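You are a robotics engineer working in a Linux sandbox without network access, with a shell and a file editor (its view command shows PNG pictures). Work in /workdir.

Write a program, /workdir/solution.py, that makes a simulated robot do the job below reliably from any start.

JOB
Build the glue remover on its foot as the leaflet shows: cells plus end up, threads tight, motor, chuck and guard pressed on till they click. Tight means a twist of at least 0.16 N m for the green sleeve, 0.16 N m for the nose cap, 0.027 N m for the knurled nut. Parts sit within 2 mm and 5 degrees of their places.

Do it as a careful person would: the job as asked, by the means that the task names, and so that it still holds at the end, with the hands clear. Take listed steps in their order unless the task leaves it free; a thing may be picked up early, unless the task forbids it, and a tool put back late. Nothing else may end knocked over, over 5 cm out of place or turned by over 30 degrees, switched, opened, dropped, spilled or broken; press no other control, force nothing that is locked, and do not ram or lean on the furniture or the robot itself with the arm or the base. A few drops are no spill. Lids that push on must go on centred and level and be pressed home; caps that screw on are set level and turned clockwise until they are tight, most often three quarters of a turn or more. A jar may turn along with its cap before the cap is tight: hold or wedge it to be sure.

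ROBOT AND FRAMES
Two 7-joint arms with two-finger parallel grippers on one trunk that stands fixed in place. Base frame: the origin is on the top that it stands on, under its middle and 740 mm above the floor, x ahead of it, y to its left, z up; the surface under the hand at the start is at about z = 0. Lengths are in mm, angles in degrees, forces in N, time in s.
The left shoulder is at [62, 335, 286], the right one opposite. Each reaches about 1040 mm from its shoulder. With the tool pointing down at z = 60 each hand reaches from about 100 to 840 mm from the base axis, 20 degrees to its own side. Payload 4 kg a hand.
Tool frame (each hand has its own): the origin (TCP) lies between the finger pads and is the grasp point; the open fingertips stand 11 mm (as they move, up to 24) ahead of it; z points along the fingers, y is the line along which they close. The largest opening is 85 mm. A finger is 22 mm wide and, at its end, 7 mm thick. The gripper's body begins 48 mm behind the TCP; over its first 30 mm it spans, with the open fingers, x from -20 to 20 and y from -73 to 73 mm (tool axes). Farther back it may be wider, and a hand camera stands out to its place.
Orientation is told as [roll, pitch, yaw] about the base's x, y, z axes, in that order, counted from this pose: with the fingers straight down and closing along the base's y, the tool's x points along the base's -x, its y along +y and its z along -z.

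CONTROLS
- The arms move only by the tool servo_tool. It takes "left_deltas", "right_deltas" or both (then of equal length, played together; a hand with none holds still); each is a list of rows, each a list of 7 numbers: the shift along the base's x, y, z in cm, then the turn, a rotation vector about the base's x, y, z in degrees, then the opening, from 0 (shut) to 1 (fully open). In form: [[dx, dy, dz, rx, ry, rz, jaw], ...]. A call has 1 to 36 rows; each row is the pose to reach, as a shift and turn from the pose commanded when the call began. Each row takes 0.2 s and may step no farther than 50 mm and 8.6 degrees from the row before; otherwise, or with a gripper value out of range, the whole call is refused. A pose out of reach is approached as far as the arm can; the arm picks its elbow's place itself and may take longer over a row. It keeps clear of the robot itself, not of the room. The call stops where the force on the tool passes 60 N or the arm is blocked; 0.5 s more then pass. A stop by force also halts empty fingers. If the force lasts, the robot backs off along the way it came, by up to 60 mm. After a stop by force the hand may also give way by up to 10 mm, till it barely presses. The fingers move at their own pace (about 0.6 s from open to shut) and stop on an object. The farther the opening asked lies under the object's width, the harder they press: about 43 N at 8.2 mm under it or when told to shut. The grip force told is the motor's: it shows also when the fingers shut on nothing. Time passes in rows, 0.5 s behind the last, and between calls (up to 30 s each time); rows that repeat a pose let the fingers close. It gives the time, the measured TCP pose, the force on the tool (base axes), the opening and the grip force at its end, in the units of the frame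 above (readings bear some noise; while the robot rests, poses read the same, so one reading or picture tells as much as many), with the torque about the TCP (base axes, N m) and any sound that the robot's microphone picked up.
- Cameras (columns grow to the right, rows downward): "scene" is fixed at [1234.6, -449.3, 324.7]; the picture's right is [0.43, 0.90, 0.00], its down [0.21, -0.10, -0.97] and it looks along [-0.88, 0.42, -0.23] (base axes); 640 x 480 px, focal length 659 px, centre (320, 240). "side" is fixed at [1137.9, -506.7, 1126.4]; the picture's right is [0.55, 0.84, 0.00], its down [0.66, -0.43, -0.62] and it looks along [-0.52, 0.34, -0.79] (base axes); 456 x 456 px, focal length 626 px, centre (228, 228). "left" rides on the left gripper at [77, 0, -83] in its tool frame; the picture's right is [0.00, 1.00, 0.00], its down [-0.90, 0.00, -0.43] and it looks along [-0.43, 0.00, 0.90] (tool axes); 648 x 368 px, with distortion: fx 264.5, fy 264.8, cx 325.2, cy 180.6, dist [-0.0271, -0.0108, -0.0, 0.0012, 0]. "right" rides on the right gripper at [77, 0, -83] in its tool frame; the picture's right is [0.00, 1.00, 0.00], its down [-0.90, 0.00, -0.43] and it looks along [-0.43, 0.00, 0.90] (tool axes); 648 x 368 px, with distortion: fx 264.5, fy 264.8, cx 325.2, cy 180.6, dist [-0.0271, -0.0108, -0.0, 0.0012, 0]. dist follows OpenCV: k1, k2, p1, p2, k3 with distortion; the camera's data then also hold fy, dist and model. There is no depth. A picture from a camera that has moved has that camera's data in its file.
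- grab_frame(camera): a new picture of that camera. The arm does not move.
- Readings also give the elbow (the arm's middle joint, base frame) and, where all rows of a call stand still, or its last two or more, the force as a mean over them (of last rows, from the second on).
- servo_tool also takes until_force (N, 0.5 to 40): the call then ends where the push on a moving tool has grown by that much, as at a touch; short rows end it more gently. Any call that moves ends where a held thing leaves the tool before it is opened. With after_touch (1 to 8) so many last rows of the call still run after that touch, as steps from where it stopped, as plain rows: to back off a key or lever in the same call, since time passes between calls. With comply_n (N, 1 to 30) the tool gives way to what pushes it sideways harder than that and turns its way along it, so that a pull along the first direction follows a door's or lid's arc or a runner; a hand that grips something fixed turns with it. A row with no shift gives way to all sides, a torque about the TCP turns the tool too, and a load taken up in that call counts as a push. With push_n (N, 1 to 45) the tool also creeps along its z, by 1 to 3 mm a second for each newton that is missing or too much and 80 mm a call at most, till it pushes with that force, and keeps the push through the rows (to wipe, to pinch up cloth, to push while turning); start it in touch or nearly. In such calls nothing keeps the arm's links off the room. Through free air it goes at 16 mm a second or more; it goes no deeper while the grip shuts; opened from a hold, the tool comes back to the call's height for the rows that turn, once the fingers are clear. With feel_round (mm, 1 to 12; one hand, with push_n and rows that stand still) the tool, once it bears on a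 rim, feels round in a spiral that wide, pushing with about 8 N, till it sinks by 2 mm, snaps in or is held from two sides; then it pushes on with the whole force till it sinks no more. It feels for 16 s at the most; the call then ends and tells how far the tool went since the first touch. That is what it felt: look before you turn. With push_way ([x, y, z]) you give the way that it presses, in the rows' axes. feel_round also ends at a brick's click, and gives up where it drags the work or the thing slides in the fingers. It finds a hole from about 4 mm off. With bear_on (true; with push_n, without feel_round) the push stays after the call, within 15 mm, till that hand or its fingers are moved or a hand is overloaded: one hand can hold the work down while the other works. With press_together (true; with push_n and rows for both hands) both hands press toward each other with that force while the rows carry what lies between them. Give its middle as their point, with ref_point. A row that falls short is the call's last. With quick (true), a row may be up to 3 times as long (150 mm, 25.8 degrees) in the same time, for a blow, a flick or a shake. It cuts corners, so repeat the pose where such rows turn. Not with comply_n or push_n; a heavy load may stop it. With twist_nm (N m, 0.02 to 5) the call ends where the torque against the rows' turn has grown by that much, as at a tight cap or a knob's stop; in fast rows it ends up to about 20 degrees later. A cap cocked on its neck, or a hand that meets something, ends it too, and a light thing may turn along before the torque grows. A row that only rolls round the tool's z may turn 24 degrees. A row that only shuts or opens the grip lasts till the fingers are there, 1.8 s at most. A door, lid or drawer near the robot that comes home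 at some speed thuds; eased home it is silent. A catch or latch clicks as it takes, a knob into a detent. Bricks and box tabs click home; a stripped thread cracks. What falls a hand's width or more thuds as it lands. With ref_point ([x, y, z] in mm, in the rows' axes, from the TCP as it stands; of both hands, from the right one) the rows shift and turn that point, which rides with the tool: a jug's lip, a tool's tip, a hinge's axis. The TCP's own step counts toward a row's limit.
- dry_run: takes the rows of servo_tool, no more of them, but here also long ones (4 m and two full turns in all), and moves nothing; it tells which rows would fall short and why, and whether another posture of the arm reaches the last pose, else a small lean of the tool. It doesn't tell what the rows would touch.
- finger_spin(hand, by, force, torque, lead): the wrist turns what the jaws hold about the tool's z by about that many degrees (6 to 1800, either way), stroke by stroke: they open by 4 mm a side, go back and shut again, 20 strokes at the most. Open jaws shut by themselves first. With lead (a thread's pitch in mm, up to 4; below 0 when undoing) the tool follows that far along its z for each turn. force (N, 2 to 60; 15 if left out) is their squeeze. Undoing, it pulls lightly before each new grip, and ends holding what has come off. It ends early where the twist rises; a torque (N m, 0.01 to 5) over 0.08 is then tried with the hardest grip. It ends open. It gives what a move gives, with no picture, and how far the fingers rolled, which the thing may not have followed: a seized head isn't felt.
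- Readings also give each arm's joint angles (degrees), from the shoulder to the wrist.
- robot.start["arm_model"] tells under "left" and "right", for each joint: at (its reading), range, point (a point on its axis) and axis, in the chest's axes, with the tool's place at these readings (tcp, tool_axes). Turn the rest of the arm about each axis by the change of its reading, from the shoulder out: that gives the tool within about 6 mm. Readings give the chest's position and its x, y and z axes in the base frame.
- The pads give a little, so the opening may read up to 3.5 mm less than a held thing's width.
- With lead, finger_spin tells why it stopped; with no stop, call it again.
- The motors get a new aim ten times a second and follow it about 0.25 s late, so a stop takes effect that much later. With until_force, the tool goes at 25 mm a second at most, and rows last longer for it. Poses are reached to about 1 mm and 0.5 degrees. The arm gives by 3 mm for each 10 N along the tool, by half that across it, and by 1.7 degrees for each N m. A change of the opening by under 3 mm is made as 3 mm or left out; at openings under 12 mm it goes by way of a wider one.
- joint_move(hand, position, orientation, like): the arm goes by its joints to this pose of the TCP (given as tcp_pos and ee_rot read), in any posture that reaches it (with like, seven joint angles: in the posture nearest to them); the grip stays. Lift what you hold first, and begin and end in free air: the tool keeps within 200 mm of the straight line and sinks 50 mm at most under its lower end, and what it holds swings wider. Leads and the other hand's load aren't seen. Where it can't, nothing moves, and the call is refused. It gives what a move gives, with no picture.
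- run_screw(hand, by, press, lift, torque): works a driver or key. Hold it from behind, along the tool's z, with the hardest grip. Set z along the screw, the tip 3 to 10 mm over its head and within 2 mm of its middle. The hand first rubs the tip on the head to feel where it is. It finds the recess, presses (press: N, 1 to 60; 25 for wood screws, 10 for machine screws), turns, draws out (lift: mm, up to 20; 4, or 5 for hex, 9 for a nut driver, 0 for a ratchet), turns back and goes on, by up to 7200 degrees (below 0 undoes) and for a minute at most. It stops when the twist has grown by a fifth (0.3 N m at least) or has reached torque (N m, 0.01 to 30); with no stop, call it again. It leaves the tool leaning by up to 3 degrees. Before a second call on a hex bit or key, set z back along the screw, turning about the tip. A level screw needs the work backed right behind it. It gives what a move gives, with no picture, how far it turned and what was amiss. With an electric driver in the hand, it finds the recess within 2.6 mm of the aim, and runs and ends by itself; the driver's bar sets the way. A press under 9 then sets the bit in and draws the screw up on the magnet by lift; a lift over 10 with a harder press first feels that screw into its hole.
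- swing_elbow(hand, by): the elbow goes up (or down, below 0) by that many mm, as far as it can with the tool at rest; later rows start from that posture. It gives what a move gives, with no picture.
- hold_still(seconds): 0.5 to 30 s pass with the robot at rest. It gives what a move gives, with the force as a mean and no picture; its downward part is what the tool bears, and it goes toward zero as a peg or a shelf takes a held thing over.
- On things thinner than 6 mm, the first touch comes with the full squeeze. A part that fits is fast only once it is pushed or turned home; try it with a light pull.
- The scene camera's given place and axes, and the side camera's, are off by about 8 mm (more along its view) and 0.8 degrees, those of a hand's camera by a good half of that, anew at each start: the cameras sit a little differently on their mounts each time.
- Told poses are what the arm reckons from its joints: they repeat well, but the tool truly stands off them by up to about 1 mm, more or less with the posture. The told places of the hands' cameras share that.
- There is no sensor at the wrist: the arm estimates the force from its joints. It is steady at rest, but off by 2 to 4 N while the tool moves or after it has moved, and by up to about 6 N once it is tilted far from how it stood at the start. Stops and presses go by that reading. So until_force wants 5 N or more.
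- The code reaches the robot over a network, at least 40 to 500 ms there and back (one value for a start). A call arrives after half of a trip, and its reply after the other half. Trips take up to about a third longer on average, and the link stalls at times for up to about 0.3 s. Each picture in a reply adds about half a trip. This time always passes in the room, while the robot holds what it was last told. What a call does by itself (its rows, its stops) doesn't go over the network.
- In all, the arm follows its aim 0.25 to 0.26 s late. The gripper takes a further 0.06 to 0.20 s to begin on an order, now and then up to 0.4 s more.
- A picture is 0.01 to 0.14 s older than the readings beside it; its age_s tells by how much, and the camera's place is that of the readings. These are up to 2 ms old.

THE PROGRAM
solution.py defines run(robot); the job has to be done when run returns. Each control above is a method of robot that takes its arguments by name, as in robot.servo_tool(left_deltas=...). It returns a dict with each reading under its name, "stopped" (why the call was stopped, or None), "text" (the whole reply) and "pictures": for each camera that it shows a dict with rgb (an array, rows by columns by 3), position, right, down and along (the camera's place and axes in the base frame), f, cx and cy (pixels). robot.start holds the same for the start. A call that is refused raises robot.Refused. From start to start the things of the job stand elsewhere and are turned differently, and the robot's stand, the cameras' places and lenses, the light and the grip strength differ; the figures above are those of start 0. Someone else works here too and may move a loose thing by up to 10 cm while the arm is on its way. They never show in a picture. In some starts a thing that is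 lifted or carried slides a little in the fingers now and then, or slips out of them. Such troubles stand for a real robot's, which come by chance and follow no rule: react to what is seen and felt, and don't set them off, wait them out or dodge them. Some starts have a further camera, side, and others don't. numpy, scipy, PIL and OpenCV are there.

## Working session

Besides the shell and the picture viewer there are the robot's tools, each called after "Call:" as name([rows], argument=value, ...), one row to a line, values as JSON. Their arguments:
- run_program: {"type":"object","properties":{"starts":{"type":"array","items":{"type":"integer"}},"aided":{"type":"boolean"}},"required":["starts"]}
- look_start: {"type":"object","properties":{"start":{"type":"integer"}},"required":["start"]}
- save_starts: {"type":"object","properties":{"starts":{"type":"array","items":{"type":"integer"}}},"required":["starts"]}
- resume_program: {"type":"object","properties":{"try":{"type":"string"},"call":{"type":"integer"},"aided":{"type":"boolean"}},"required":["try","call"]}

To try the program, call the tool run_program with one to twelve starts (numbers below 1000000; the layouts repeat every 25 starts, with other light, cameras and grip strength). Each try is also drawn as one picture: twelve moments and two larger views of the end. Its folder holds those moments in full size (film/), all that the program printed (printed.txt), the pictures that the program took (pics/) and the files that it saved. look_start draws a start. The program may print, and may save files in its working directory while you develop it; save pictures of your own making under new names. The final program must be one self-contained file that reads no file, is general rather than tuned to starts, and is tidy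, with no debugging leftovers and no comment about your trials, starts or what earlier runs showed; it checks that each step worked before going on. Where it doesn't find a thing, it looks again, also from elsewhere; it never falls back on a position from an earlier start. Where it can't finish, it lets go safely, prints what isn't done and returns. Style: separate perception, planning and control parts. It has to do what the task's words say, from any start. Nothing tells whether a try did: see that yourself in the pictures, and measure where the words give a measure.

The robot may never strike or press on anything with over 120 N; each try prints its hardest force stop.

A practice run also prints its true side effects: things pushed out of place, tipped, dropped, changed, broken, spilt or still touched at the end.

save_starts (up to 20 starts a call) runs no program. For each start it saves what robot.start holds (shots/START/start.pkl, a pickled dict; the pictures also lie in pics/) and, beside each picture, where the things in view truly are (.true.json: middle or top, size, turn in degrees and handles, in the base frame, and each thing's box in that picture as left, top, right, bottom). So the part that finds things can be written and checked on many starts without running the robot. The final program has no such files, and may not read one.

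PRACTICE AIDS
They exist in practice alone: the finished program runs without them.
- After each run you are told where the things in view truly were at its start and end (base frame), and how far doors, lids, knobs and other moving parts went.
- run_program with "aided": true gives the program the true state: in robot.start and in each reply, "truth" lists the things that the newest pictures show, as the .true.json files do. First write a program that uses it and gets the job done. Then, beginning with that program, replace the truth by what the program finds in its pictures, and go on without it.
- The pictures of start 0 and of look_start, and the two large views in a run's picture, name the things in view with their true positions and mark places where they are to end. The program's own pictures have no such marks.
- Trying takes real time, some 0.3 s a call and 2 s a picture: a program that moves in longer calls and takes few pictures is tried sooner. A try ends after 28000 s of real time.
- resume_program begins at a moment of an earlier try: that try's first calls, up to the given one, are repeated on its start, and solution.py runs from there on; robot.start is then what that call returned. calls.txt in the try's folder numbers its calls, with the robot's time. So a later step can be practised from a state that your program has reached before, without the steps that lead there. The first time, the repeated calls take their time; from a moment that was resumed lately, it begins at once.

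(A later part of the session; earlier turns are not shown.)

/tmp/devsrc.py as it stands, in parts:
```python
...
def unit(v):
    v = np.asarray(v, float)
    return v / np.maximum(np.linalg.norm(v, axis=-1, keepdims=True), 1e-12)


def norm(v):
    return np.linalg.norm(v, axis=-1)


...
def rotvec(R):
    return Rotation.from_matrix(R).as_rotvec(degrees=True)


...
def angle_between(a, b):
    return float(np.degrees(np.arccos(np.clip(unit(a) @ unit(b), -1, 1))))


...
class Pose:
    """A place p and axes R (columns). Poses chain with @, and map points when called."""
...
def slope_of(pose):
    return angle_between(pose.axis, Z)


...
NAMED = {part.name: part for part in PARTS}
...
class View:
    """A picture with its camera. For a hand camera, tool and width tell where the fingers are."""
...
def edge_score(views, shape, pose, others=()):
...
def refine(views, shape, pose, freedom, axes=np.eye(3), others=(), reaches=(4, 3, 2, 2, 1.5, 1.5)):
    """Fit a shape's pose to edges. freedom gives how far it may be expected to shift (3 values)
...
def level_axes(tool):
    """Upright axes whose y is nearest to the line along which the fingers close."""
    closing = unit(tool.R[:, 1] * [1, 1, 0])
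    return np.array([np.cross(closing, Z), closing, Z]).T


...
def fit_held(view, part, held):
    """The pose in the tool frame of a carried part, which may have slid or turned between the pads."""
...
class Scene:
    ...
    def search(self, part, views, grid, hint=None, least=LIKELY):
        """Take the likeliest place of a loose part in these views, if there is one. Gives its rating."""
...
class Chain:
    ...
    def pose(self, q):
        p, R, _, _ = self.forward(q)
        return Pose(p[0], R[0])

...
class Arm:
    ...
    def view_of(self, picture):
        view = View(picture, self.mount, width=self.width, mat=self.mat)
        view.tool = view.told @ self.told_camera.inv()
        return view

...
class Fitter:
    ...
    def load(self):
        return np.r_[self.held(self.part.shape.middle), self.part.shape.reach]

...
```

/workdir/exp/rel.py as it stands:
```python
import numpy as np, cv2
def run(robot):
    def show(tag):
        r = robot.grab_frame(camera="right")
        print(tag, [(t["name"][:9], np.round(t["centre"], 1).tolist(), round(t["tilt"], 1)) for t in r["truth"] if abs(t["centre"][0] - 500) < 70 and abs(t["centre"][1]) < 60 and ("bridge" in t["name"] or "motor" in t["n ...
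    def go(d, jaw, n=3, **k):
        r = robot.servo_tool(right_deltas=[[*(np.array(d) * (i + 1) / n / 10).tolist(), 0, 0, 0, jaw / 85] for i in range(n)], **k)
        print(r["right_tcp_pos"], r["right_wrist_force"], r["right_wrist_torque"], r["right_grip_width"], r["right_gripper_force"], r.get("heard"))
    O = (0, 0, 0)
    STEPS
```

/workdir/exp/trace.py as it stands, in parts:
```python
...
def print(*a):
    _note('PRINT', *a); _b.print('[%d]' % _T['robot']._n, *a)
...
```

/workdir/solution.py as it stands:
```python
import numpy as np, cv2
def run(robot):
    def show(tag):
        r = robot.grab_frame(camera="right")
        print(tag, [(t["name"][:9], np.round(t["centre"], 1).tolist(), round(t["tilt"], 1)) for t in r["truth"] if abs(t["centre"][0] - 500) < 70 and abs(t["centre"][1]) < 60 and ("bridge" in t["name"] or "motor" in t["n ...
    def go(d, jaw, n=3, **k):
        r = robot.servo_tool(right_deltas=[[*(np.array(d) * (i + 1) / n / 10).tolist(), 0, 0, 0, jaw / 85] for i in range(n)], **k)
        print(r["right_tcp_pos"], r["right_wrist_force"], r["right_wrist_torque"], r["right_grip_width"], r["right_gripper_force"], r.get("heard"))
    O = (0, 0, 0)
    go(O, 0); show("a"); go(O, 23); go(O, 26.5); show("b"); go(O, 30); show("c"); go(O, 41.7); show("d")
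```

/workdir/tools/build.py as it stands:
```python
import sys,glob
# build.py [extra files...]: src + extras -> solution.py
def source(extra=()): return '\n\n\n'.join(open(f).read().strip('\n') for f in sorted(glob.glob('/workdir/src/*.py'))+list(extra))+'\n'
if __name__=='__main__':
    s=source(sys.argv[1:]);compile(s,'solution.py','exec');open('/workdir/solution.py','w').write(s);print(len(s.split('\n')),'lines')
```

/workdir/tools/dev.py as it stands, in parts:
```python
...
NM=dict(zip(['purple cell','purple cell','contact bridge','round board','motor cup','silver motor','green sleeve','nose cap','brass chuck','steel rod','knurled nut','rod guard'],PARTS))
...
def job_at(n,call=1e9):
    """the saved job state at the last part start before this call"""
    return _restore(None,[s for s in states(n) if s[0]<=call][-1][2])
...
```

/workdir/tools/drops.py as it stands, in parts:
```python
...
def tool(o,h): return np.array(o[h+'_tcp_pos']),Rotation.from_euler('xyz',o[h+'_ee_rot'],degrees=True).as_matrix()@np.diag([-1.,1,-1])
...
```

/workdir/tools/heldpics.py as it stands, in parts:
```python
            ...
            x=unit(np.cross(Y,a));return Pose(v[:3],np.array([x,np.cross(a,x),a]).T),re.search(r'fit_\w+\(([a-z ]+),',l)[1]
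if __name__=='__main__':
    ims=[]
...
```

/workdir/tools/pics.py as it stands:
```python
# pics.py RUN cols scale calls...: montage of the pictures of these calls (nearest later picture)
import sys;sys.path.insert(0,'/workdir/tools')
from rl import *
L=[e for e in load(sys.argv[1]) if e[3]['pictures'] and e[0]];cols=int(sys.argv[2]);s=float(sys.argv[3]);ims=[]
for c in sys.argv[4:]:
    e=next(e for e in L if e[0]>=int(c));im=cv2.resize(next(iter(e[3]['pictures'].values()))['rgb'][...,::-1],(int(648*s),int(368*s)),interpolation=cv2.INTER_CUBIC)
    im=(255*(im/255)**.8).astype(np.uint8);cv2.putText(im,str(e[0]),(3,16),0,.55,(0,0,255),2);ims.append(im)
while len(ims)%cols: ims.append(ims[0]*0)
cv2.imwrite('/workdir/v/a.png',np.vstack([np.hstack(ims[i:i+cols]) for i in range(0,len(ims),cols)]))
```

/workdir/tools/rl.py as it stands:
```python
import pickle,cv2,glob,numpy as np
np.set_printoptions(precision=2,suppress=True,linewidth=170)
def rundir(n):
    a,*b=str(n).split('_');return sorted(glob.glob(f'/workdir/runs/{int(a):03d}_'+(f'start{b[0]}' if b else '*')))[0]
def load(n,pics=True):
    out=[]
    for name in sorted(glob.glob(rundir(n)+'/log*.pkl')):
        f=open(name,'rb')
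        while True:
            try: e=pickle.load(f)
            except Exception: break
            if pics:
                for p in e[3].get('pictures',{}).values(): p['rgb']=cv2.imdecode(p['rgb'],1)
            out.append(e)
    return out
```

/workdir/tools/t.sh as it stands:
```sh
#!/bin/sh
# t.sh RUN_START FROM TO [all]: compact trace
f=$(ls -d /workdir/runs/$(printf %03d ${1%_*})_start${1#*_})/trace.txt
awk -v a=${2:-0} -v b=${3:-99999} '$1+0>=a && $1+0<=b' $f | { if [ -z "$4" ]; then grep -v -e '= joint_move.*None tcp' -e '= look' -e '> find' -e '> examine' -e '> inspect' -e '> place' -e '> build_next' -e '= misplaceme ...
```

Call:
resume_program(try="064_start170", call=209, aided=true)

```text
start 170: the program ran to its end; ended at 497 s after 9 calls; force stops 0; side effects: none; picture: runs/066_start170/film.png
truly, at the start (base frame, mm): purple cell middle [625.0, -233.0, 18.0], turned -119.0 degrees; purple cell middle [497.0, 75.0, 18.0], turned 35.0 degrees; contact bridge middle [446.0, -137.0, 8.0], turned -67.0 degrees; round board middle [590.0, -67.0, 27.0], turned -1.0 degrees; motor cup middle [291.0, -7.0, 8.0], turned 15.0 degrees; steel rod middle [750.0, -69.0, 28.0], turned -1.0 degrees; silver motor middle [550.0, -186.0, 14.0], turned -110.0 degrees; green sleeve middle [236.0, 110.0, 23.0], turned 71.0 degrees; nose cap middle [331.0, 61.0, 10.0], turned -86.0 degrees; brass chuck middle [809.0, 80.0, 6.0], turned -5.0 degrees; knurled nut middle [537.0, 50.0, 6.0], turned -90.0 degrees; rod guard middle [846.0, 88.0, 10.0], turned -35.0 degrees; leaflet middle [440.0, 306.0, 133.0], turned 5.0 degrees; parts block middle [665.0, -68.0, 13.0], turned -1.0 degrees
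truly, at the end (base frame, mm): purple cell middle [510.0, -35.0, 36.0], turned -71.0 degrees; purple cell middle [491.0, -35.0, 36.0], turned 30.0 degrees; contact bridge middle [550.0, 19.0, 13.0], turned 8.0 degrees; round board middle [549.0, 14.0, 8.0], turned 13.0 degrees; motor cup middle [527.0, 29.0, 19.0], turned -113.0 degrees; steel rod middle [750.0, -69.0, 28.0], turned -1.0 degrees; silver motor middle [497.0, 46.0, 14.0], turned -178.0 degrees; green sleeve middle [236.0, 110.0, 23.0], turned 71.0 degrees; nose cap middle [331.0, 61.0, 10.0], turned -86.0 degrees; brass chuck middle [809.0, 80.0, 6.0], turned -5.0 degrees; knurled nut middle [537.0, 51.0, 6.0], turned -90.0 degrees; rod guard middle [846.0, 88.0, 10.0], turned -35.0 degrees; parts block middle [665.0, -68.0, 13.0], turned -1.0 degrees; leaflet middle [440.0, 306.0, 133.0], turned 5.0 degrees
[500.9, -50.7, 106.9] [0.6, -0.1, 7.2] [-0.1, 0.23, 0.27] 27.7 44.2 None
a [('contact b', [500.0, -35.0, 57.0], 2), ('motor cup', [501.0, -34.0, 66.0], 2), ('silver mo', [501.0, -36.0, 96.0], 3)]
[500.8, -51.0, 107.2] [1.7, 1.2, -0.3] [-0.08, 0.19, 0.27] 27.7 23.0 None
[500.8, -51.0, 107.2] [1.7, 1.2, -0.4] [-0.08, 0.2, 0.26] 26.2 0.1 None
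b [('contact b', [550.0, 19.0, 13.0], 142), ('motor cup', [527.0, 29.0, 19.0], 90), ('silver mo', [497.0, 46.0, 14.0], 90)]
[500.8, -51.0, 107.2] [1.7, 1.2, -0.4] [-0.07, 0.2, 0.24] 29.6 0.1 None
c [('contact b', [550.0, 19.0, 13.0], 142), ('motor cup', [527.0, 29.0, 19.0], 90), ('silver mo', [497.0, 46.0, 14.0], 90)]
[500.8, -51.0, 107.1] [1.7, 1.1, -0.3] [-0.05, 0.22, 0.27] 41.4 0.1 None
d [('contact b', [550.0, 19.0, 13.0], 142), ('motor cup', [527.0, 29.0, 19.0], 90), ('silver mo', [497.0, 46.0, 14.0], 90)]
```

```bash
cd /workdir && sed 's/STEPS/go(O, 23); show("a"); go(O, 23); show("b"); go((0, -1.5, 0), 23); show("c"); go((0, 0, -1), 23); show("d"); go(O, 41.7); show("e")/' exp/rel.py > solution.py
```

```text
(no output)
```

Call:
resume_program(try="064_start170", call=209, aided=true)

```text
start 170: the program ran to its end; ended at 497 s after 10 calls; force stops 0; side effects: none; picture: runs/067_start170/film.png
truly, at the start (base frame, mm): purple cell middle [625.0, -233.0, 18.0], turned -119.0 degrees; purple cell middle [497.0, 75.0, 18.0], turned 35.0 degrees; contact bridge middle [446.0, -137.0, 8.0], turned -67.0 degrees; round board middle [590.0, -67.0, 27.0], turned -1.0 degrees; motor cup middle [291.0, -7.0, 8.0], turned 15.0 degrees; steel rod middle [750.0, -69.0, 28.0], turned -1.0 degrees; silver motor middle [550.0, -186.0, 14.0], turned -110.0 degrees; green sleeve middle [236.0, 110.0, 23.0], turned 71.0 degrees; nose cap middle [331.0, 61.0, 10.0], turned -86.0 degrees; brass chuck middle [809.0, 80.0, 6.0], turned -5.0 degrees; knurled nut middle [537.0, 50.0, 6.0], turned -90.0 degrees; rod guard middle [846.0, 88.0, 10.0], turned -35.0 degrees; leaflet middle [440.0, 306.0, 133.0], turned 5.0 degrees; parts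 block middle [665.0, -68.0, 13.0], turned -1.0 degrees
truly, at the end (base frame, mm): purple cell middle [510.0, -35.0, 36.0], turned -70.0 degrees; purple cell middle [491.0, -35.0, 36.0], turned 29.0 degrees; contact bridge middle [500.0, -35.0, 57.0], turned 0.0 degrees; motor cup middle [501.0, -34.0, 66.0], turned 0.0 degrees; steel rod middle [750.0, -69.0, 28.0], turned -1.0 degrees; silver motor middle [501.0, -34.0, 96.0], turned -88.0 degrees; green sleeve middle [236.0, 110.0, 23.0], turned 71.0 degrees; nose cap middle [331.0, 61.0, 10.0], turned -86.0 degrees; brass chuck middle [809.0, 80.0, 6.0], turned -5.0 degrees; knurled nut middle [537.0, 50.0, 6.0], turned -90.0 degrees; rod guard middle [846.0, 88.0, 10.0], turned -35.0 degrees; parts block middle [665.0, -68.0, 13.0], turned -1.0 degrees; leaflet middle [440.0, 306.0, 133.0], turned 5.0 degrees
[500.8, -51.0, 107.2] [1.4, 1.7, -0.4] [-0.16, 0.19, 0.21] 27.7 23.5 None
a [('contact b', [500.0, -35.0, 57.0], 3), ('motor cup', [501.0, -35.0, 66.0], 3), ('silver mo', [501.0, -36.0, 96.0], 3)]
[500.8, -51.0, 107.2] [1.4, 1.8, -0.5] [-0.14, 0.15, 0.19] 27.7 23.0 None
b [('contact b', [500.0, -35.0, 57.0], 3), ('motor cup', [501.0, -35.0, 66.0], 3), ('silver mo', [501.0, -36.0, 96.0], 3)]
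[500.8, -51.5, 107.1] [1.0, 1.9, 4.8] [-0.07, 0.15, 0.23] 27.7 23.4 None
c [('contact b', [500.0, -35.0, 57.0], 3), ('motor cup', [501.0, -35.0, 66.0], 3), ('silver mo', [501.0, -36.0, 96.0], 3)]
[501.1, -51.9, 107.0] [0.9, 1.8, 6.6] [-0.05, 0.17, 0.23] 27.7 23.2 None
d [('contact b', [500.0, -35.0, 57.0], 3), ('motor cup', [501.0, -35.0, 66.0], 3), ('silver mo', [501.0, -36.0, 96.0], 3)]
[501.4, -52.1, 107.2] [1.5, 1.8, -0.1] [-0.14, 0.14, 0.23] 41.4 0.1 None
e [('contact b', [500.0, -35.0, 57.0], 0), ('motor cup', [501.0, -34.0, 66.0], 0), ('silver mo', [501.0, -34.0, 96.0], 0)]
```

```bash
cd /workdir && sed 's/STEPS/go((0, 0, 4), 0); show("a"); go(O, 0); show("b"); go(O, 41.7); show("e")/' exp/rel.py > solution.py
```

```text
(no output)
```

Call:
resume_program(try="064_start170", call=209, aided=true)

```text
start 170: the program ran to its end; ended at 492 s after 6 calls; force stops 0; side effects: none; picture: runs/068_start170/film.png
truly, at the start (base frame, mm): purple cell middle [625.0, -233.0, 18.0], turned -119.0 degrees; purple cell middle [497.0, 75.0, 18.0], turned 35.0 degrees; contact bridge middle [446.0, -137.0, 8.0], turned -67.0 degrees; round board middle [590.0, -67.0, 27.0], turned -1.0 degrees; motor cup middle [291.0, -7.0, 8.0], turned 15.0 degrees; steel rod middle [750.0, -69.0, 28.0], turned -1.0 degrees; silver motor middle [550.0, -186.0, 14.0], turned -110.0 degrees; green sleeve middle [236.0, 110.0, 23.0], turned 71.0 degrees; nose cap middle [331.0, 61.0, 10.0], turned -86.0 degrees; brass chuck middle [809.0, 80.0, 6.0], turned -5.0 degrees; knurled nut middle [537.0, 50.0, 6.0], turned -90.0 degrees; rod guard middle [846.0, 88.0, 10.0], turned -35.0 degrees; leaflet middle [440.0, 306.0, 133.0], turned 5.0 degrees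; parts block middle [665.0, -68.0, 13.0], turned -1.0 degrees
truly, at the end (base frame, mm): purple cell middle [510.0, -35.0, 36.0], turned -70.0 degrees; purple cell middle [490.0, -35.0, 36.0], turned 30.0 degrees; contact bridge middle [517.0, -3.0, 22.0], turned 18.0 degrees; round board middle [516.0, -4.0, 21.0], turned 17.0 degrees; motor cup middle [505.0, 20.0, 21.0], turned 9.0 degrees; steel rod middle [750.0, -69.0, 28.0], turned -1.0 degrees; silver motor middle [499.0, 49.0, 15.0], turned 142.0 degrees; green sleeve middle [236.0, 110.0, 23.0], turned 71.0 degrees; nose cap middle [331.0, 61.0, 10.0], turned -86.0 degrees; brass chuck middle [809.0, 80.0, 6.0], turned -5.0 degrees; knurled nut middle [537.0, 50.0, 6.0], turned -90.0 degrees; rod guard middle [846.0, 88.0, 10.0], turned -35.0 degrees; parts block middle [665.0, -68.0, 13.0], turned -1.0 degrees; leaflet middle [440.0, 306.0, 133.0], turned 5.0 degrees
[500.5, -50.7, 107.2] [1.7, 1.3, 0.2] [-0.11, 0.25, 0.3] 27.7 44.2 None
a [('contact b', [500.0, -35.0, 57.0], 3), ('motor cup', [501.0, -35.0, 66.0], 3), ('silver mo', [500.0, -36.0, 96.0], 3)]
[500.7, -50.8, 107.2] [1.9, 1.5, 0.1] [-0.11, 0.25, 0.3] 27.7 43.5 None
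b [('contact b', [500.0, -35.0, 57.0], 3), ('motor cup', [501.0, -35.0, 66.0], 3), ('silver mo', [501.0, -36.0, 96.0], 3)]
[500.7, -50.8, 107.2] [1.9, 1.7, -0.4] [-0.08, 0.22, 0.28] 42.6 0.0 None
e [('contact b', [517.0, -3.0, 22.0], 149), ('motor cup', [505.0, 20.0, 21.0], 101), ('silver mo', [499.0, 49.0, 15.0], 100)]
```

```bash
cd /workdir
cat > tools/heldset.py <<'EOF'
# heldset.py RUNS...: cache (run, call, part, held, view, truth) of every fit_held before an insertion
import sys,re,glob,pickle;exec(open('/workdir/tools/dev.py').read())
out=[]
for r in sys.argv[1:]:
  for d in sorted(glob.glob('/workdir/runs/%s_start*'%r)):
    n=r+'_'+d.split('start')[-1];L=open(d+'/trace.txt').read().split('\n');want={}
    for i,l in enumerate(L):
        if 'fit_held(' in l and 'misplacement' in L[i+1]:
            m=re.findall(r'\(([-\d.]+), ([-\d.]+), ([-\d.]+)\)/(ax\[([-\d.]+), ([-\d.]+), ([-\d.]+)\]|up)/y([-\d.]+)',l)
            if not m or m[0][3]=='up': continue
            P=[]
            for q in (m[0],m[-1]):
                a=unit(np.array(q[4:7],float));x=unit(np.cross(Y,a));P.append((np.array(q[:3],float),np.array([x,np.cross(a,x),a]).T))
            want[int(l.split()[0])]=(re.search(r'fit_held\(([a-z ]+),',l)[1],P)
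    A=job_at(n).crew.arms
    for k,name,kw,o,dt in load(n,False):
        for h,a in A.items():
            if h+'_grip_width' in o: a.width=o[h+'_grip_width']
            if k in want and name=='grab_frame' and h in o['pictures']:
                v=a.view_of({**o['pictures'][h],'rgb':cv2.imdecode(o['pictures'][h]['rgb'],1)})
                out.append(dict(n=n,call=k,part=want[k][0],held=want[k][1],pic=o['pictures'][h],mount=(a.mount.p,a.mount.R),tool=(v.tool.p,v.tool.R),width=a.width,mat=a.mat,truth=o.get('truth')))
    print(n,len(out),flush=True)
pickle.dump(out,open('/workdir/keep/heldset.pkl','wb'))
EOF
OMP_NUM_THREADS=1 timeout 550 python3 tools/heldset.py 054 062 061 064 059 | tail -2; python3 -c "
import pickle;S=pickle.load(open('/workdir/keep/heldset.pkl','rb'));print([t for t in next(s for s in S if s['truth'] and s['part']=='motor')['truth'] if 'silver' in t['name']])"
```

```text
059_146 646
059_147 658
[{'name': 'silver motor', 'centre': [600.0, 34.0, 124.0], 'size': [28.0, 28.0, 57.0], 'yaw': -139.0, 'tilt': 1, 'foot_top_z': [95.0, 153.0]}]
```

```bash
cd /workdir && cat > tools/tilttest.py <<'EOF'
import sys,pickle;exec(open('/workdir/tools/dev.py').read())
S=pickle.load(open('/workdir/keep/heldset.pkl','rb'))
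def view_of(s): return View({**s['pic'],'rgb':cv2.imdecode(s['pic']['rgb'],1)},Pose(*s['mount']),Pose(*s['tool']),s['width'],s['mat'])
def true_of(s,p,pose):
    T=[t for t in s['truth'] or [] if NM.get(t['name']) is not None and NM[t['name']].shape is p.shape and norm(np.array(t['centre'])-pose(p.shape.middle))<15]
    return T[0] if T else None
if __name__=='__main__':
  for s in S:
    if s['part'] not in sys.argv[1].split(','): continue
    p=NAMED[s['part']];v=view_of(s);h=Pose(*s['held'][1]);e=v.tool@h
    f=refine([v],p.shape,e,[1,0.2,1,0.2,3,0.2],v.tool.R,reaches=(3,2,1.5,1.5))
    ax=level_axes(v.tool);d=(f.p-e.p)@ax;tr=rotvec(f.R@e.R.T)@ax;t=true_of(s,p,e)
    print(s['n'],s['call'],'hold %3.0f'%angle_between(h.axis,-Z),'bottom',d.round(1),'turn %5.1f'%tr[1],'score %.2f -> %.2f'%(edge_score([v],p.shape,e),edge_score([v],p.shape,f)),'lean %.1f -> %.1f'%(slope_of(e),slope_of(f)),
      *(['TRUE',t['tilt'],((np.array(t['centre'])-e(p.shape.middle))@ax).round(1),((np.array(t['centre'])-f(p.shape.middle))@ax).round(1)] if t else []))
EOF
OMP_NUM_THREADS=1 python3 tools/tilttest.py motor
```

```text
054_34 353 hold  90 bottom [-0.2  0.  -0. ] turn   0.4 score 0.65 -> 0.67 lean 0.4 -> 0.3 TRUE 1 [-1.2 -0.3 -0.4] [-1.1 -0.2 -0.4]
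054_35 296 hold  66 bottom [ 1.1 -0.1 -0.9] turn  -2.2 score 0.51 -> 0.64 lean 0.3 -> 2.4 TRUE 1 [-0.7  1.1  1.2] [-0.7  1.1  2.1]
054_36 291 hold  54 bottom [-0.2 -0.  -0.5] turn   0.0 score 0.55 -> 0.55 lean 2.6 -> 2.6 TRUE 5 [ 1.  -0.5  3.5] [ 1.2 -0.4  4. ]
054_38 259 hold  78 bottom [ 0.  -0.1 -0.1] turn  -0.2 score 0.65 -> 0.67 lean 0.2 -> 0.4 TRUE 0 [-0.3  0.3  0.3] [-0.2  0.4  0.4]
054_40 308 hold  66 bottom [-0.2 -0.1  0.1] turn  -0.4 score 0.53 -> 0.55 lean 0.2 -> 0.5 TRUE 1 [ 0.4  0.7 -0.6] [ 0.7  0.8 -0.6]
054_41 219 hold  78 bottom [ 2.  -0.  -1.3] turn  -3.9 score 0.43 -> 0.63 lean 0.1 -> 4.0 TRUE 1 [ 1.5  0.7 -0.6] [1.5 0.8 0.7]
062_43 276 hold  66 bottom [ 0.1 -0.1  0.1] turn  -0.2 score 0.61 -> 0.61 lean 0.2 -> 0.1 TRUE 0 [-0.1  0.4 -0.4] [-0.1  0.4 -0.5]
062_45 604 hold  45 bottom [ 0.5 -0.  -1.6] turn  -2.0 score 0.48 -> 0.53 lean 0.2 -> 1.8 TRUE 0 [-0.7  0.1  1.7] [-0.2  0.1  3.3]
062_46 481 hold  56 bottom [-0.1 -0.  -0.4] turn  -0.3 score 0.63 -> 0.63 lean 0.2 -> 0.3 TRUE 0 [-0.8  0.4 -0.1] [-0.5  0.5  0.3]
062_47 482 hold  78 bottom [-0.1  0.   0.1] turn   0.1 score 0.63 -> 0.63 lean 0.1 -> 0.3 TRUE 0 [ 0.2  0.3 -0.6] [ 0.2  0.3 -0.7]
062_48 318 hold  45 bottom [ 0.3 -0.1 -2.6] turn  -1.8 score 0.47 -> 0.56 lean 0.1 -> 1.9 TRUE 0 [-0.8  0.2 -0.1] [-0.3  0.3  2.5]
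062_49 487 hold  78 bottom [-0.1 -0.  -0.1] turn   0.4 score 0.59 -> 0.59 lean 0.2 -> 0.3 TRUE 0 [-0.3  0.3  0.4] [-0.4  0.3  0.5]
062_51 457 hold  45 bottom [ 0.1  0.3 -2.3] turn  -1.6 score 0.46 -> 0.51 lean 0.4 -> 2.0 TRUE 0 [-1.  -0.   0.7] [-0.3 -0.3  3. ]
062_52 418 hold  90 bottom [-0.1 -0.1  0.1] turn   0.1 score 0.65 -> 0.67 lean 0.1 -> 0.2 TRUE 0 [-0.4 -0.2  0.1] [-0.4 -0.1  0. ]
062_53 277 hold  90 bottom [-0.1  0.  -0.1] turn   0.4 score 0.64 -> 0.64 lean 0.2 -> 0.6 TRUE 0 [ 1.   0.5 -0.9] [ 0.9  0.4 -0.8]
062_57 304 hold  66 bottom [-0.7  0.2  0.2] turn   0.3 score 0.48 -> 0.55 lean 0.2 -> 0.4 TRUE 1 [-0.7  0.6  0.7] [-0.1  0.3  0.5]
061_148 291 hold  45 bottom [ 0.3  0.1 -2.8] turn  -1.7 score 0.48 -> 0.57 lean 0.1 -> 1.6
061_149 285 hold  66 bottom [ 0.1  0.1 -1. ] turn  -1.1 score 0.56 -> 0.59 lean 0.3 -> 1.2
061_150 240 hold  78 bottom [ 0.2 -0.  -0.1] turn  -0.7 score 0.63 -> 0.63 lean 0.2 -> 0.9
061_150 360 hold  56 bottom [ 0.2 -0.2 -1.3] turn  -1.9 score 0.61 -> 0.64 lean 0.1 -> 1.7
061_151 232 hold  45 bottom [-0.  -0.1 -1.5] turn  -1.4 score 0.47 -> 0.52 lean 0.1 -> 1.5
061_152 248 hold  90 bottom [0.2 0.  0.4] turn   0.3 score 0.65 -> 0.64 lean 0.0 -> 0.4
061_153 311 hold  56 bottom [ 0.7 -0.1 -0.6] turn  -1.7 score 0.58 -> 0.67 lean 0.2 -> 1.5
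061_154 258 hold  45 bottom [-0.5  0.  -1.5] turn   0.5 score 0.43 -> 0.45 lean 0.1 -> 0.6
061_155 221 hold  56 bottom [-0.3 -0.2 -0.8] turn   0.3 score 0.57 -> 0.57 lean 0.3 -> 0.6
061_156 248 hold  56 bottom [-0.2 -0.1 -0.6] turn  -0.3 score 0.62 -> 0.62 lean 0.1 -> 0.4
061_157 301 hold  56 bottom [0.3 0.1 0.2] turn  -0.4 score 0.55 -> 0.58 lean 0.3 -> 0.6
061_158 317 hold  56 bottom [ 0.1  0.6 -0.3] turn  -0.2 score 0.59 -> 0.60 lean 0.3 -> 0.2
061_159 292 hold  90 bottom [-0.2 -0.  -0.1] turn   0.4 score 0.67 -> 0.67 lean 0.3 -> 0.1
064_160 227 hold  66 bottom [ 0. -0. -1.] turn  -0.8 score 0.65 -> 0.66 lean 0.2 -> 1.0
064_161 348 hold  66 bottom [-0.1 -0.2 -0.5] turn  -0.7 score 0.58 -> 0.61 lean 0.1 -> 0.8
064_162 231 hold  45 bottom [-1.3 -0.1 -2.6] turn   0.8 score 0.51 -> 0.54 lean 0.3 -> 0.6
064_163 307 hold  78 bottom [-0.1 -0.1  0.1] turn   0.1 score 0.64 -> 0.64 lean 0.1 -> 0.1
064_164 295 hold  45 bottom [0.  0.1 0.7] turn  -0.4 score 0.42 -> 0.47 lean 0.2 -> 0.5
064_165 360 hold  66 bottom [-0.6  0.1 -0.1] turn  -0.0 score 0.62 -> 0.67 lean 0.2 -> 0.3
064_166 349 hold  78 bottom [ 0.  -0.1  0.1] turn   0.2 score 0.64 -> 0.64 lean 0.0 -> 0.1
064_167 336 hold  66 bottom [-0.1 -0.1  0.4] turn   0.3 score 0.53 -> 0.53 lean 0.3 -> 0.2
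064_169 262 hold  78 bottom [-0.  -0.1 -0.1] turn  -0.1 score 0.66 -> 0.67 lean 0.1 -> 0.2
064_170 206 hold  45 bottom [-1.3  0.1 -3.6] turn   1.9 score 0.33 -> 0.50 lean 0.0 -> 1.9
064_171 264 hold  78 bottom [ 0.   0.  -0.3] turn  -0.8 score 0.63 -> 0.62 lean 0.2 -> 0.9
059_136 282 hold  66 bottom [ 0.1 -0.2 -0.4] turn  -0.9 score 0.57 -> 0.59 lean 0.2 -> 1.0
059_137 252 hold  45 bottom [-0.1  0.2 -1.8] turn  -1.3 score 0.47 -> 0.52 lean 0.3 -> 1.5
059_138 261 hold  78 bottom [-0.1 -0.  -0.2] turn  -0.1 score 0.64 -> 0.64 lean 0.1 -> 0.1
059_139 271 hold  45 bottom [-1.1  0.  -1.1] turn   0.3 score 0.47 -> 0.53 lean 0.4 -> 0.6
059_140 365 hold  66 bottom [-0.5 -0.1 -0.7] turn  -0.1 score 0.58 -> 0.58 lean 0.3 -> 0.4
059_141 242 hold  78 bottom [-0.   0.  -0.3] turn  -0.9 score 0.68 -> 0.69 lean 0.2 -> 0.9
059_142 299 hold  66 bottom [-0.   0.1  0.2] turn   0.1 score 0.60 -> 0.59 lean 0.2 -> 0.3
059_143 298 hold  90 bottom [ 0.  -0.1  0.2] turn   0.7 score 0.68 -> 0.70 lean 0.2 -> 0.9
059_144 439 hold  56 bottom [ 0.2  0.1 -0.5] turn  -0.5 score 0.56 -> 0.60 lean 0.2 -> 0.7
059_145 205 hold  45 bottom [ 0.2 -0.2 -2.1] turn  -1.9 score 0.49 -> 0.59 lean 0.2 -> 1.8
059_146 287 hold  56 bottom [-0.4  0.  -0.5] turn   0.4 score 0.60 -> 0.58 lean 0.3 -> 0.4
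059_147 219 hold  56 bottom [ 0.7 -0.1 -1.9] turn  -2.7 score 0.53 -> 0.65 lean 0.1 -> 2.8
```

```bash
cd /workdir && W=210 tools/t.sh 64_168 185 246 | cut -c1-230 | grep -v "play(" | head -40; python3 tools/pics.py 064_168 3 1 207 210 212
```

```text
 193 449 = search(round board,[2],(465.7,-279.6,19.5)/ax[-0.255,0.951,0.174]/y24.9,0.33) -> 0.67 (469.1,-291.0,0.3)/up/y60.0 
 193 449 = identify(round board,[2],(469.1,-291.0,0.3)/up/y60.0) -> (0.67,(469.1,-291.0,0.3)/up/y60.0,0.32) [1.8s]
 193 449 < examine -> True (469.1,-291.0,0.3)/up/y60.0 [3.4s]
 193 449 = plan_toward_seat(round board,[2],0.60,False) True 
 193 449 > take(round board,Carry(1.54 right w24.0 open[38.0,38.0] grasp(0.0,0.0,25.5)/ax[0.0,0.0,-1.0]/y-90.0 goal(314.4,150.0,60.8)/up/y90.4 above[5,31,0,111,0,37,-35] over[62,38,0,78,0,64,-62]))
 201 468 = fit_gripped(round board,(468.7,-291.1,-0.9)/ax[-0.001,-0.002,1.0]/y60.0,[0]) -> (-1.8,0.1,26.6)/ax[0.01,-0.0,-1.0]/y-90.3 
 203 472 < take held (-1.8,0.1,26.6)/ax[0.01,-0.0,-1.0]/y-90.3 planned (0.0,0.0,25.5)/ax[0.0,0.0,-1.0]/y-90.0 
 203 472 > insert()
 204 476 PRINT Setback: the right arm was stopped on its way: stopped (right hand): the held thing left the tool; the commanded pose is now the measured one
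 204 476 > recover()
 205 477 PRINT While putting a part away: the round board slipped out of the fingers
 205 477 ===== round board
 205 477 > review()
 205 477 > verify(round board)
 205 477 > sits(round board,57,1.60)
 210 486 = measure(round board,[2],[57.0,59.5,62.0]) -> (0.29,(314.2,149.7,56.4)/ax[-0.017,-0.016,1.0]/y-88.0) 
 212 492 = measure(round board,[3],[57.0,59.5,62.0,64.5,67.0]) -> (0.29,(314.3,149.8,56.5)/ax[-0.005,-0.016,1.0]/y-88.7) 
 214 497 = measure(round board,[4],[57.0,59.5,62.0,64.5,67.0]) -> (0.28,(314.3,149.8,56.5)/ax[-0.002,-0.013,1.0]/y-88.9) 
 214 497 < inspect -> False [4.4s]
 214 497 < sits -> False [4.4s]
 214 497 > take_off(round board)
 214 497 < examine -> False None 
 216 502 = search(round board,[1]) -> 0.68 (288.5,232.5,0.3)/up/y-102.7 
 221 512 = search(round board,[2],(288.5,232.5,0.3)/up/y-102.7,0.33) -> 0.72 (289.5,232.6,0.3)/up/y-102.8 
 221 512 = identify(round board,[2],(289.5,232.6,0.3)/up/y-102.8) -> (0.72,(289.5,232.6,0.3)/up/y77.2,0.19) [2.1s]
 221 512 < examine -> True (289.5,232.6,0.3)/up/y77.2 [4.4s]
 221 512 < verify -> False [10.8s]
 221 512 > verify(contact bridge)
 221 512 > sits(contact bridge,49,1.60)
 227 525 = measure(contact bridge,[2],[49.0,51.5]) -> (0.64,(314.3,149.8,49.2)/ax[0.003,0.002,1.0]/y-88.8) 
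 227 525 < inspect -> True (0.2,-0.2,48.9)/ax[-0.002,0.003,1.0]/y0.9 [1.5s]
 227 525 < sits -> True [1.5s]
 227 525 < verify -> True [1.5s]
 233 538 = search(round board,[2],(289.5,232.6,0.3)/up/y77.2,0.33) -> 0.71 (289.5,232.4,0.3)/up/y77.1 
 233 538 = identify(round board,[2],(289.5,232.4,0.3)/up/y77.1) -> (0.72,(289.5,232.4,0.3)/up/y77.1,0.21) [1.8s]
 233 538 < examine -> True (289.5,232.4,0.3)/up/y77.1 [3.8s]
 233 538 = plan_toward_seat(round board,[2],0.60,False) False 
 233 538 > make_room(round board)
 233 538 PRINT Setback: there is no way to take hold of the round board
 233 538 > recover()
```

View /workdir/v/a.png

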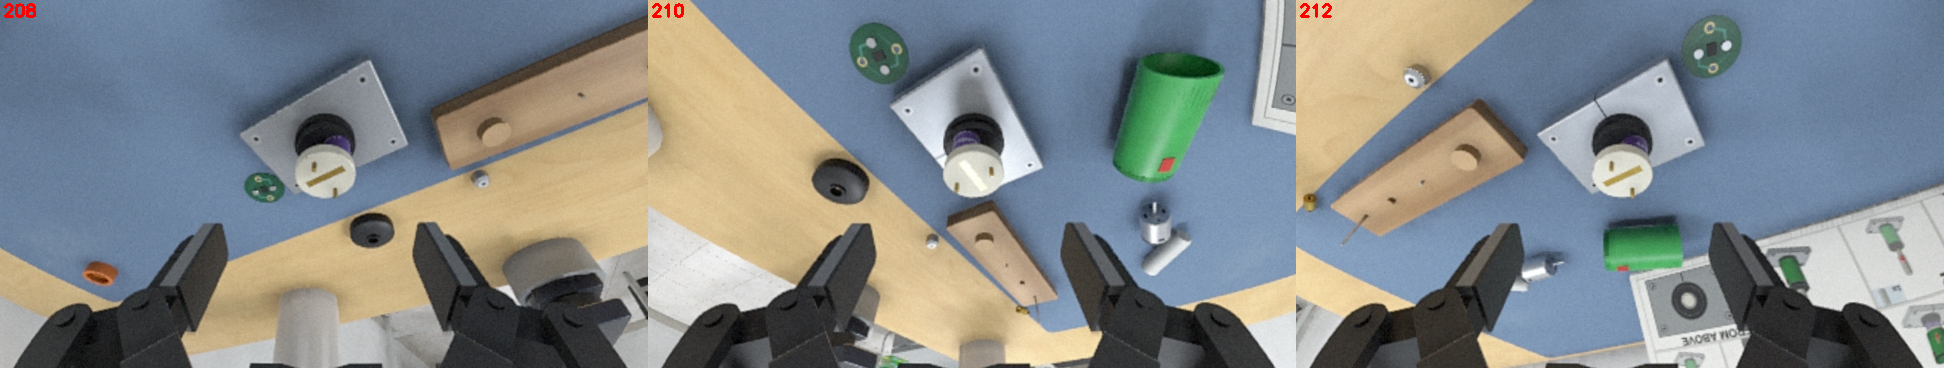

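```bash
cd /workdir && sed -n 95,207p src/50_kinematics.py; cat tools/nearmap.py
```

```text
        q = np.vstack([np.c_[zyz_angles(shoulder, a), elbow, zyz_angles(wrist, b)] for a in (1, -1) for b in (1, -1)])
        index, q = np.tile(index, 4), q * self.sense
        keep = (self.slack(q) > -3) & (np.abs(q[:, 0]) < 135) & (np.abs(q[:, 2]) < 140)
        if not keep.any():
            return index[keep], q[keep]
        index = index[keep]
        q, reached = self.solve(p[index], R[index], q[keep], 3)
        keep = reached & (self.slack(q) > 2)
        return index[keep], q[keep]

    def awkwardness(self, q):
        """A cost for postures: joints near their ends, a low elbow, a wrist bent the other way."""
        room = np.minimum(q - self.low, self.high - q)
        elbow = self.forward(q)[2][:, 3]
        return (np.maximum(0, 1 - room / [30, 20, 30, 18, 35, 20, 35]) ** 2).sum(1) * 2 \
            + np.maximum(0, 620 - elbow[:, 2]) / 400 + np.abs(q[:, 2]) / 200 + np.abs(q[:, 4]) / 300 \
            + 0.3 * (q[:, 5] < 0) + np.maximum(0, 35 - q[:, 3]) / 30


def hand_boxes(width, opening):
    """Boxes (lower and upper corners) round a hand whose fingers move between two widths."""
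    tip, short, inner, outer = fingertip(width), fingertip(opening), width / 2, opening / 2
    half = [[[-11, inner, short - 38], [11, outer + 7.5, tip]],
            [[-7.5, inner + 6, short - 38], [7.5, outer + 14, tip - 7]],
            [[-20, inner - 4, short - 58], [20, outer + 34, tip - 35]],
            [[-23, 0, -98], [23, max(outer + 35, 69), -44]]]
    boxes = half + [[[a[0], -b[1], a[2]], [b[0], -a[1], b[2]]] for a, b in half]
    return np.array(boxes + [[[-44, -48, -310], [44, 48, -56]], [[30, -24, -127], [106, 24, -67]],
                             [[-65, -23, -120], [-30, 23, -64]], [[30, -52, -175], [95, 52, -133]]], float)


def box_gap(boxes, points):
    """Distance from the nearest of the points to the nearest of the boxes."""
    if not len(points):
        return np.inf
    return float(norm(np.maximum(np.maximum(boxes[:, None, 0] - points, points - boxes[:, None, 1]), 0)).min())


def box_corners(boxes):
    return np.concatenate([boxes[:, pick, [0, 1, 2]] for pick in itertools.product((0, 1), repeat=3)])


class Obstacles:
    """The table, walls, the mast, the other arm and the things, as one arm has to avoid them."""

    MAST = np.array([[0, 0, 30, 56], [-15, 0, 105, 72]] + [[-25 - 13.5 * k, 0, 140 + 63 * k, 42] for k in range(13)])

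    def __init__(self, chain, walls, other_balls, points):
        self.chain, self.walls, self.points = chain, walls, np.reshape(points, (-1, 3))
        self.fixed = np.vstack([self.MAST, other_balls])
        self.tree = cKDTree(self.points) if len(self.points) else None

    def arm_gap(self, q, with_hand=True, load=None):
        """Clearance of each posture. Without the hand, its nearness to table and things is left to
        hand_gap. load is a held thing, as a ball (x, y, z, r) in the tool frame."""
        chain, links = self.chain, len(self.chain.LINK_BALLS)
        centres, radii = chain.balls(q), chain.radii
        if load is not None:
            p, R, _, _ = chain.forward(q)
            centres, radii = np.concatenate([centres, (p + R @ load[:3])[:, None]], 1), np.r_[radii, load[3]]
        gaps = (norm(centres[:, :, None] - self.fixed[:, :3]) - self.fixed[:, 3]).min(2) - radii
        for normal, offset in self.walls:
            gaps = np.minimum(gaps, offset - centres @ normal - radii)
        own = np.concatenate([np.broadcast_to(chain.base[:, :3], (len(centres), 4, 3)), centres[:, :3]], 1)
        own_gaps = (norm(centres[:, :, None] - own[:, None]) - np.r_[chain.base[:, 3], radii[:3]]).min(2) - radii
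        gaps[:, links - 1:] = np.minimum(gaps, own_gaps)[:, links - 1:]
        count = len(radii) if with_hand else links + 2
        near = centres[:, :count, 2]
        if self.tree is not None:
            near = np.minimum(near, self.tree.query(centres[:, :count], distance_upper_bound=140)[0])
        gaps[:, :count] = np.minimum(gaps[:, :count], near - radii[:count])
        return gaps.min(1)

    def hand_gap(self, poses, boxes):
        """The least clearance, up to 5 mm, between the things and the hand's boxes at these tool poses."""
        gap, corners = 5.0, box_corners(boxes)
        for pose in poses:
            if pose(corners)[:, 2].min() < MAT_TOP - 0.1:
                return 0.0
            local = pose.local(self.points[self.points[:, 2] > pose(corners)[:, 2].min() - 5])
            gap = min(gap, box_gap(boxes, local[((local > corners.min(0) - 5) & (local < corners.max(0) + 5)).all(1)]))
            if gap == 0:
                break
        return gap

    def route(self, start, goal, load=None):
        """Postures that lead from start to goal in straight, free joint moves, or None."""
        ends = self.arm_gap(np.array([start, goal]), load=load)

        def free(a, b):
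            q = np.linspace(a, b, int(np.abs(b - a).max() / 2.5) + 2)
            needed = np.minimum(28.0, np.minimum(ends[0] - 3 + 0.6 * norm(q - start), ends[1] - 3 + 0.6 * norm(q - goal)))
            return bool((self.arm_gap(q, load=load) > needed).all())

        if free(start, goal):
            return [goal]
        random = np.random.default_rng(0)
        trees = [[[start]], [[goal]]]
        for spread in np.linspace(12, 70, 24):
            vias = start + random.uniform(0, 1, (60, 1)) * (goal - start) + random.normal(0, spread, (60, 7))
            vias = vias[self.chain.slack(vias) > 3]
            vias = vias[self.arm_gap(vias, load=load) > 35] if len(vias) else vias
            for via in sorted(vias, key=lambda v: norm(v - start) + norm(v - goal))[:8]:
                joined = []
                for tree in trees:
                    paths = sorted(tree, key=lambda path: norm(path[-1] - via) + 40 * len(path))[:3]
                    path = next((path for path in paths if free(path[-1], via)), None)
                    joined.append(path)
                    if path:
                        tree.append(path + [via])
                if all(joined):
                    return joined[0][1:] + [via] + joined[1][::-1]
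        return None
# nearmap.py RUN_START PARTNAME SLOPE N: which resting poses round the tower have a plan
exec(open('tools/dev.py').read())
run,name,slope,N=sys.argv[1],sys.argv[2],int(sys.argv[3]),int(sys.argv[4])
p=NAMED[name];k=PARTS.index(p);call=[s[0] for s in states(run) if s[1]==k][0]
J=job_at(run,call);S=J.scene;rng=np.random.default_rng(1);res=[]
W=J.crew.workers(p);T=W[0].obstacles
while len(res)<N:
    r,a,yaw=rng.uniform(26,95),rng.uniform(0,360),rng.uniform(0,360)
    c=S.foot(turn(Z*a)@X*r);pose=p.resting(slope,S.ground(c),yaw)
    pts=pose(p.shape.points)
    if T.tree.query(pts)[0].min()<1.0 and S.ground(c)[2]<1 or any(sh.contains(po.local(pts+Z*.6)).any() for sh,po in S.things(p)): continue
    S.loose[p]=pose;t=time.time()
    carry=next(set_downs(S,p,W,.6),None) or (None if p.slender else plan_to_seat(S,p,pose,W,.6))
    l=S.foot.local(c);res.append((r,carry is not None))
    print('%3.0f (%4.0f,%4.0f) z%2.0f rel%4.0f %s %.0fs'%(r,l[0],l[1],S.ground(c)[2],wrap(yaw-S.foot.yaw-a,180),'%.1f'%carry.cost if carry else '---',time.time()-t),flush=True)
print(name,sum(b for a,b in res),'/',N)
```

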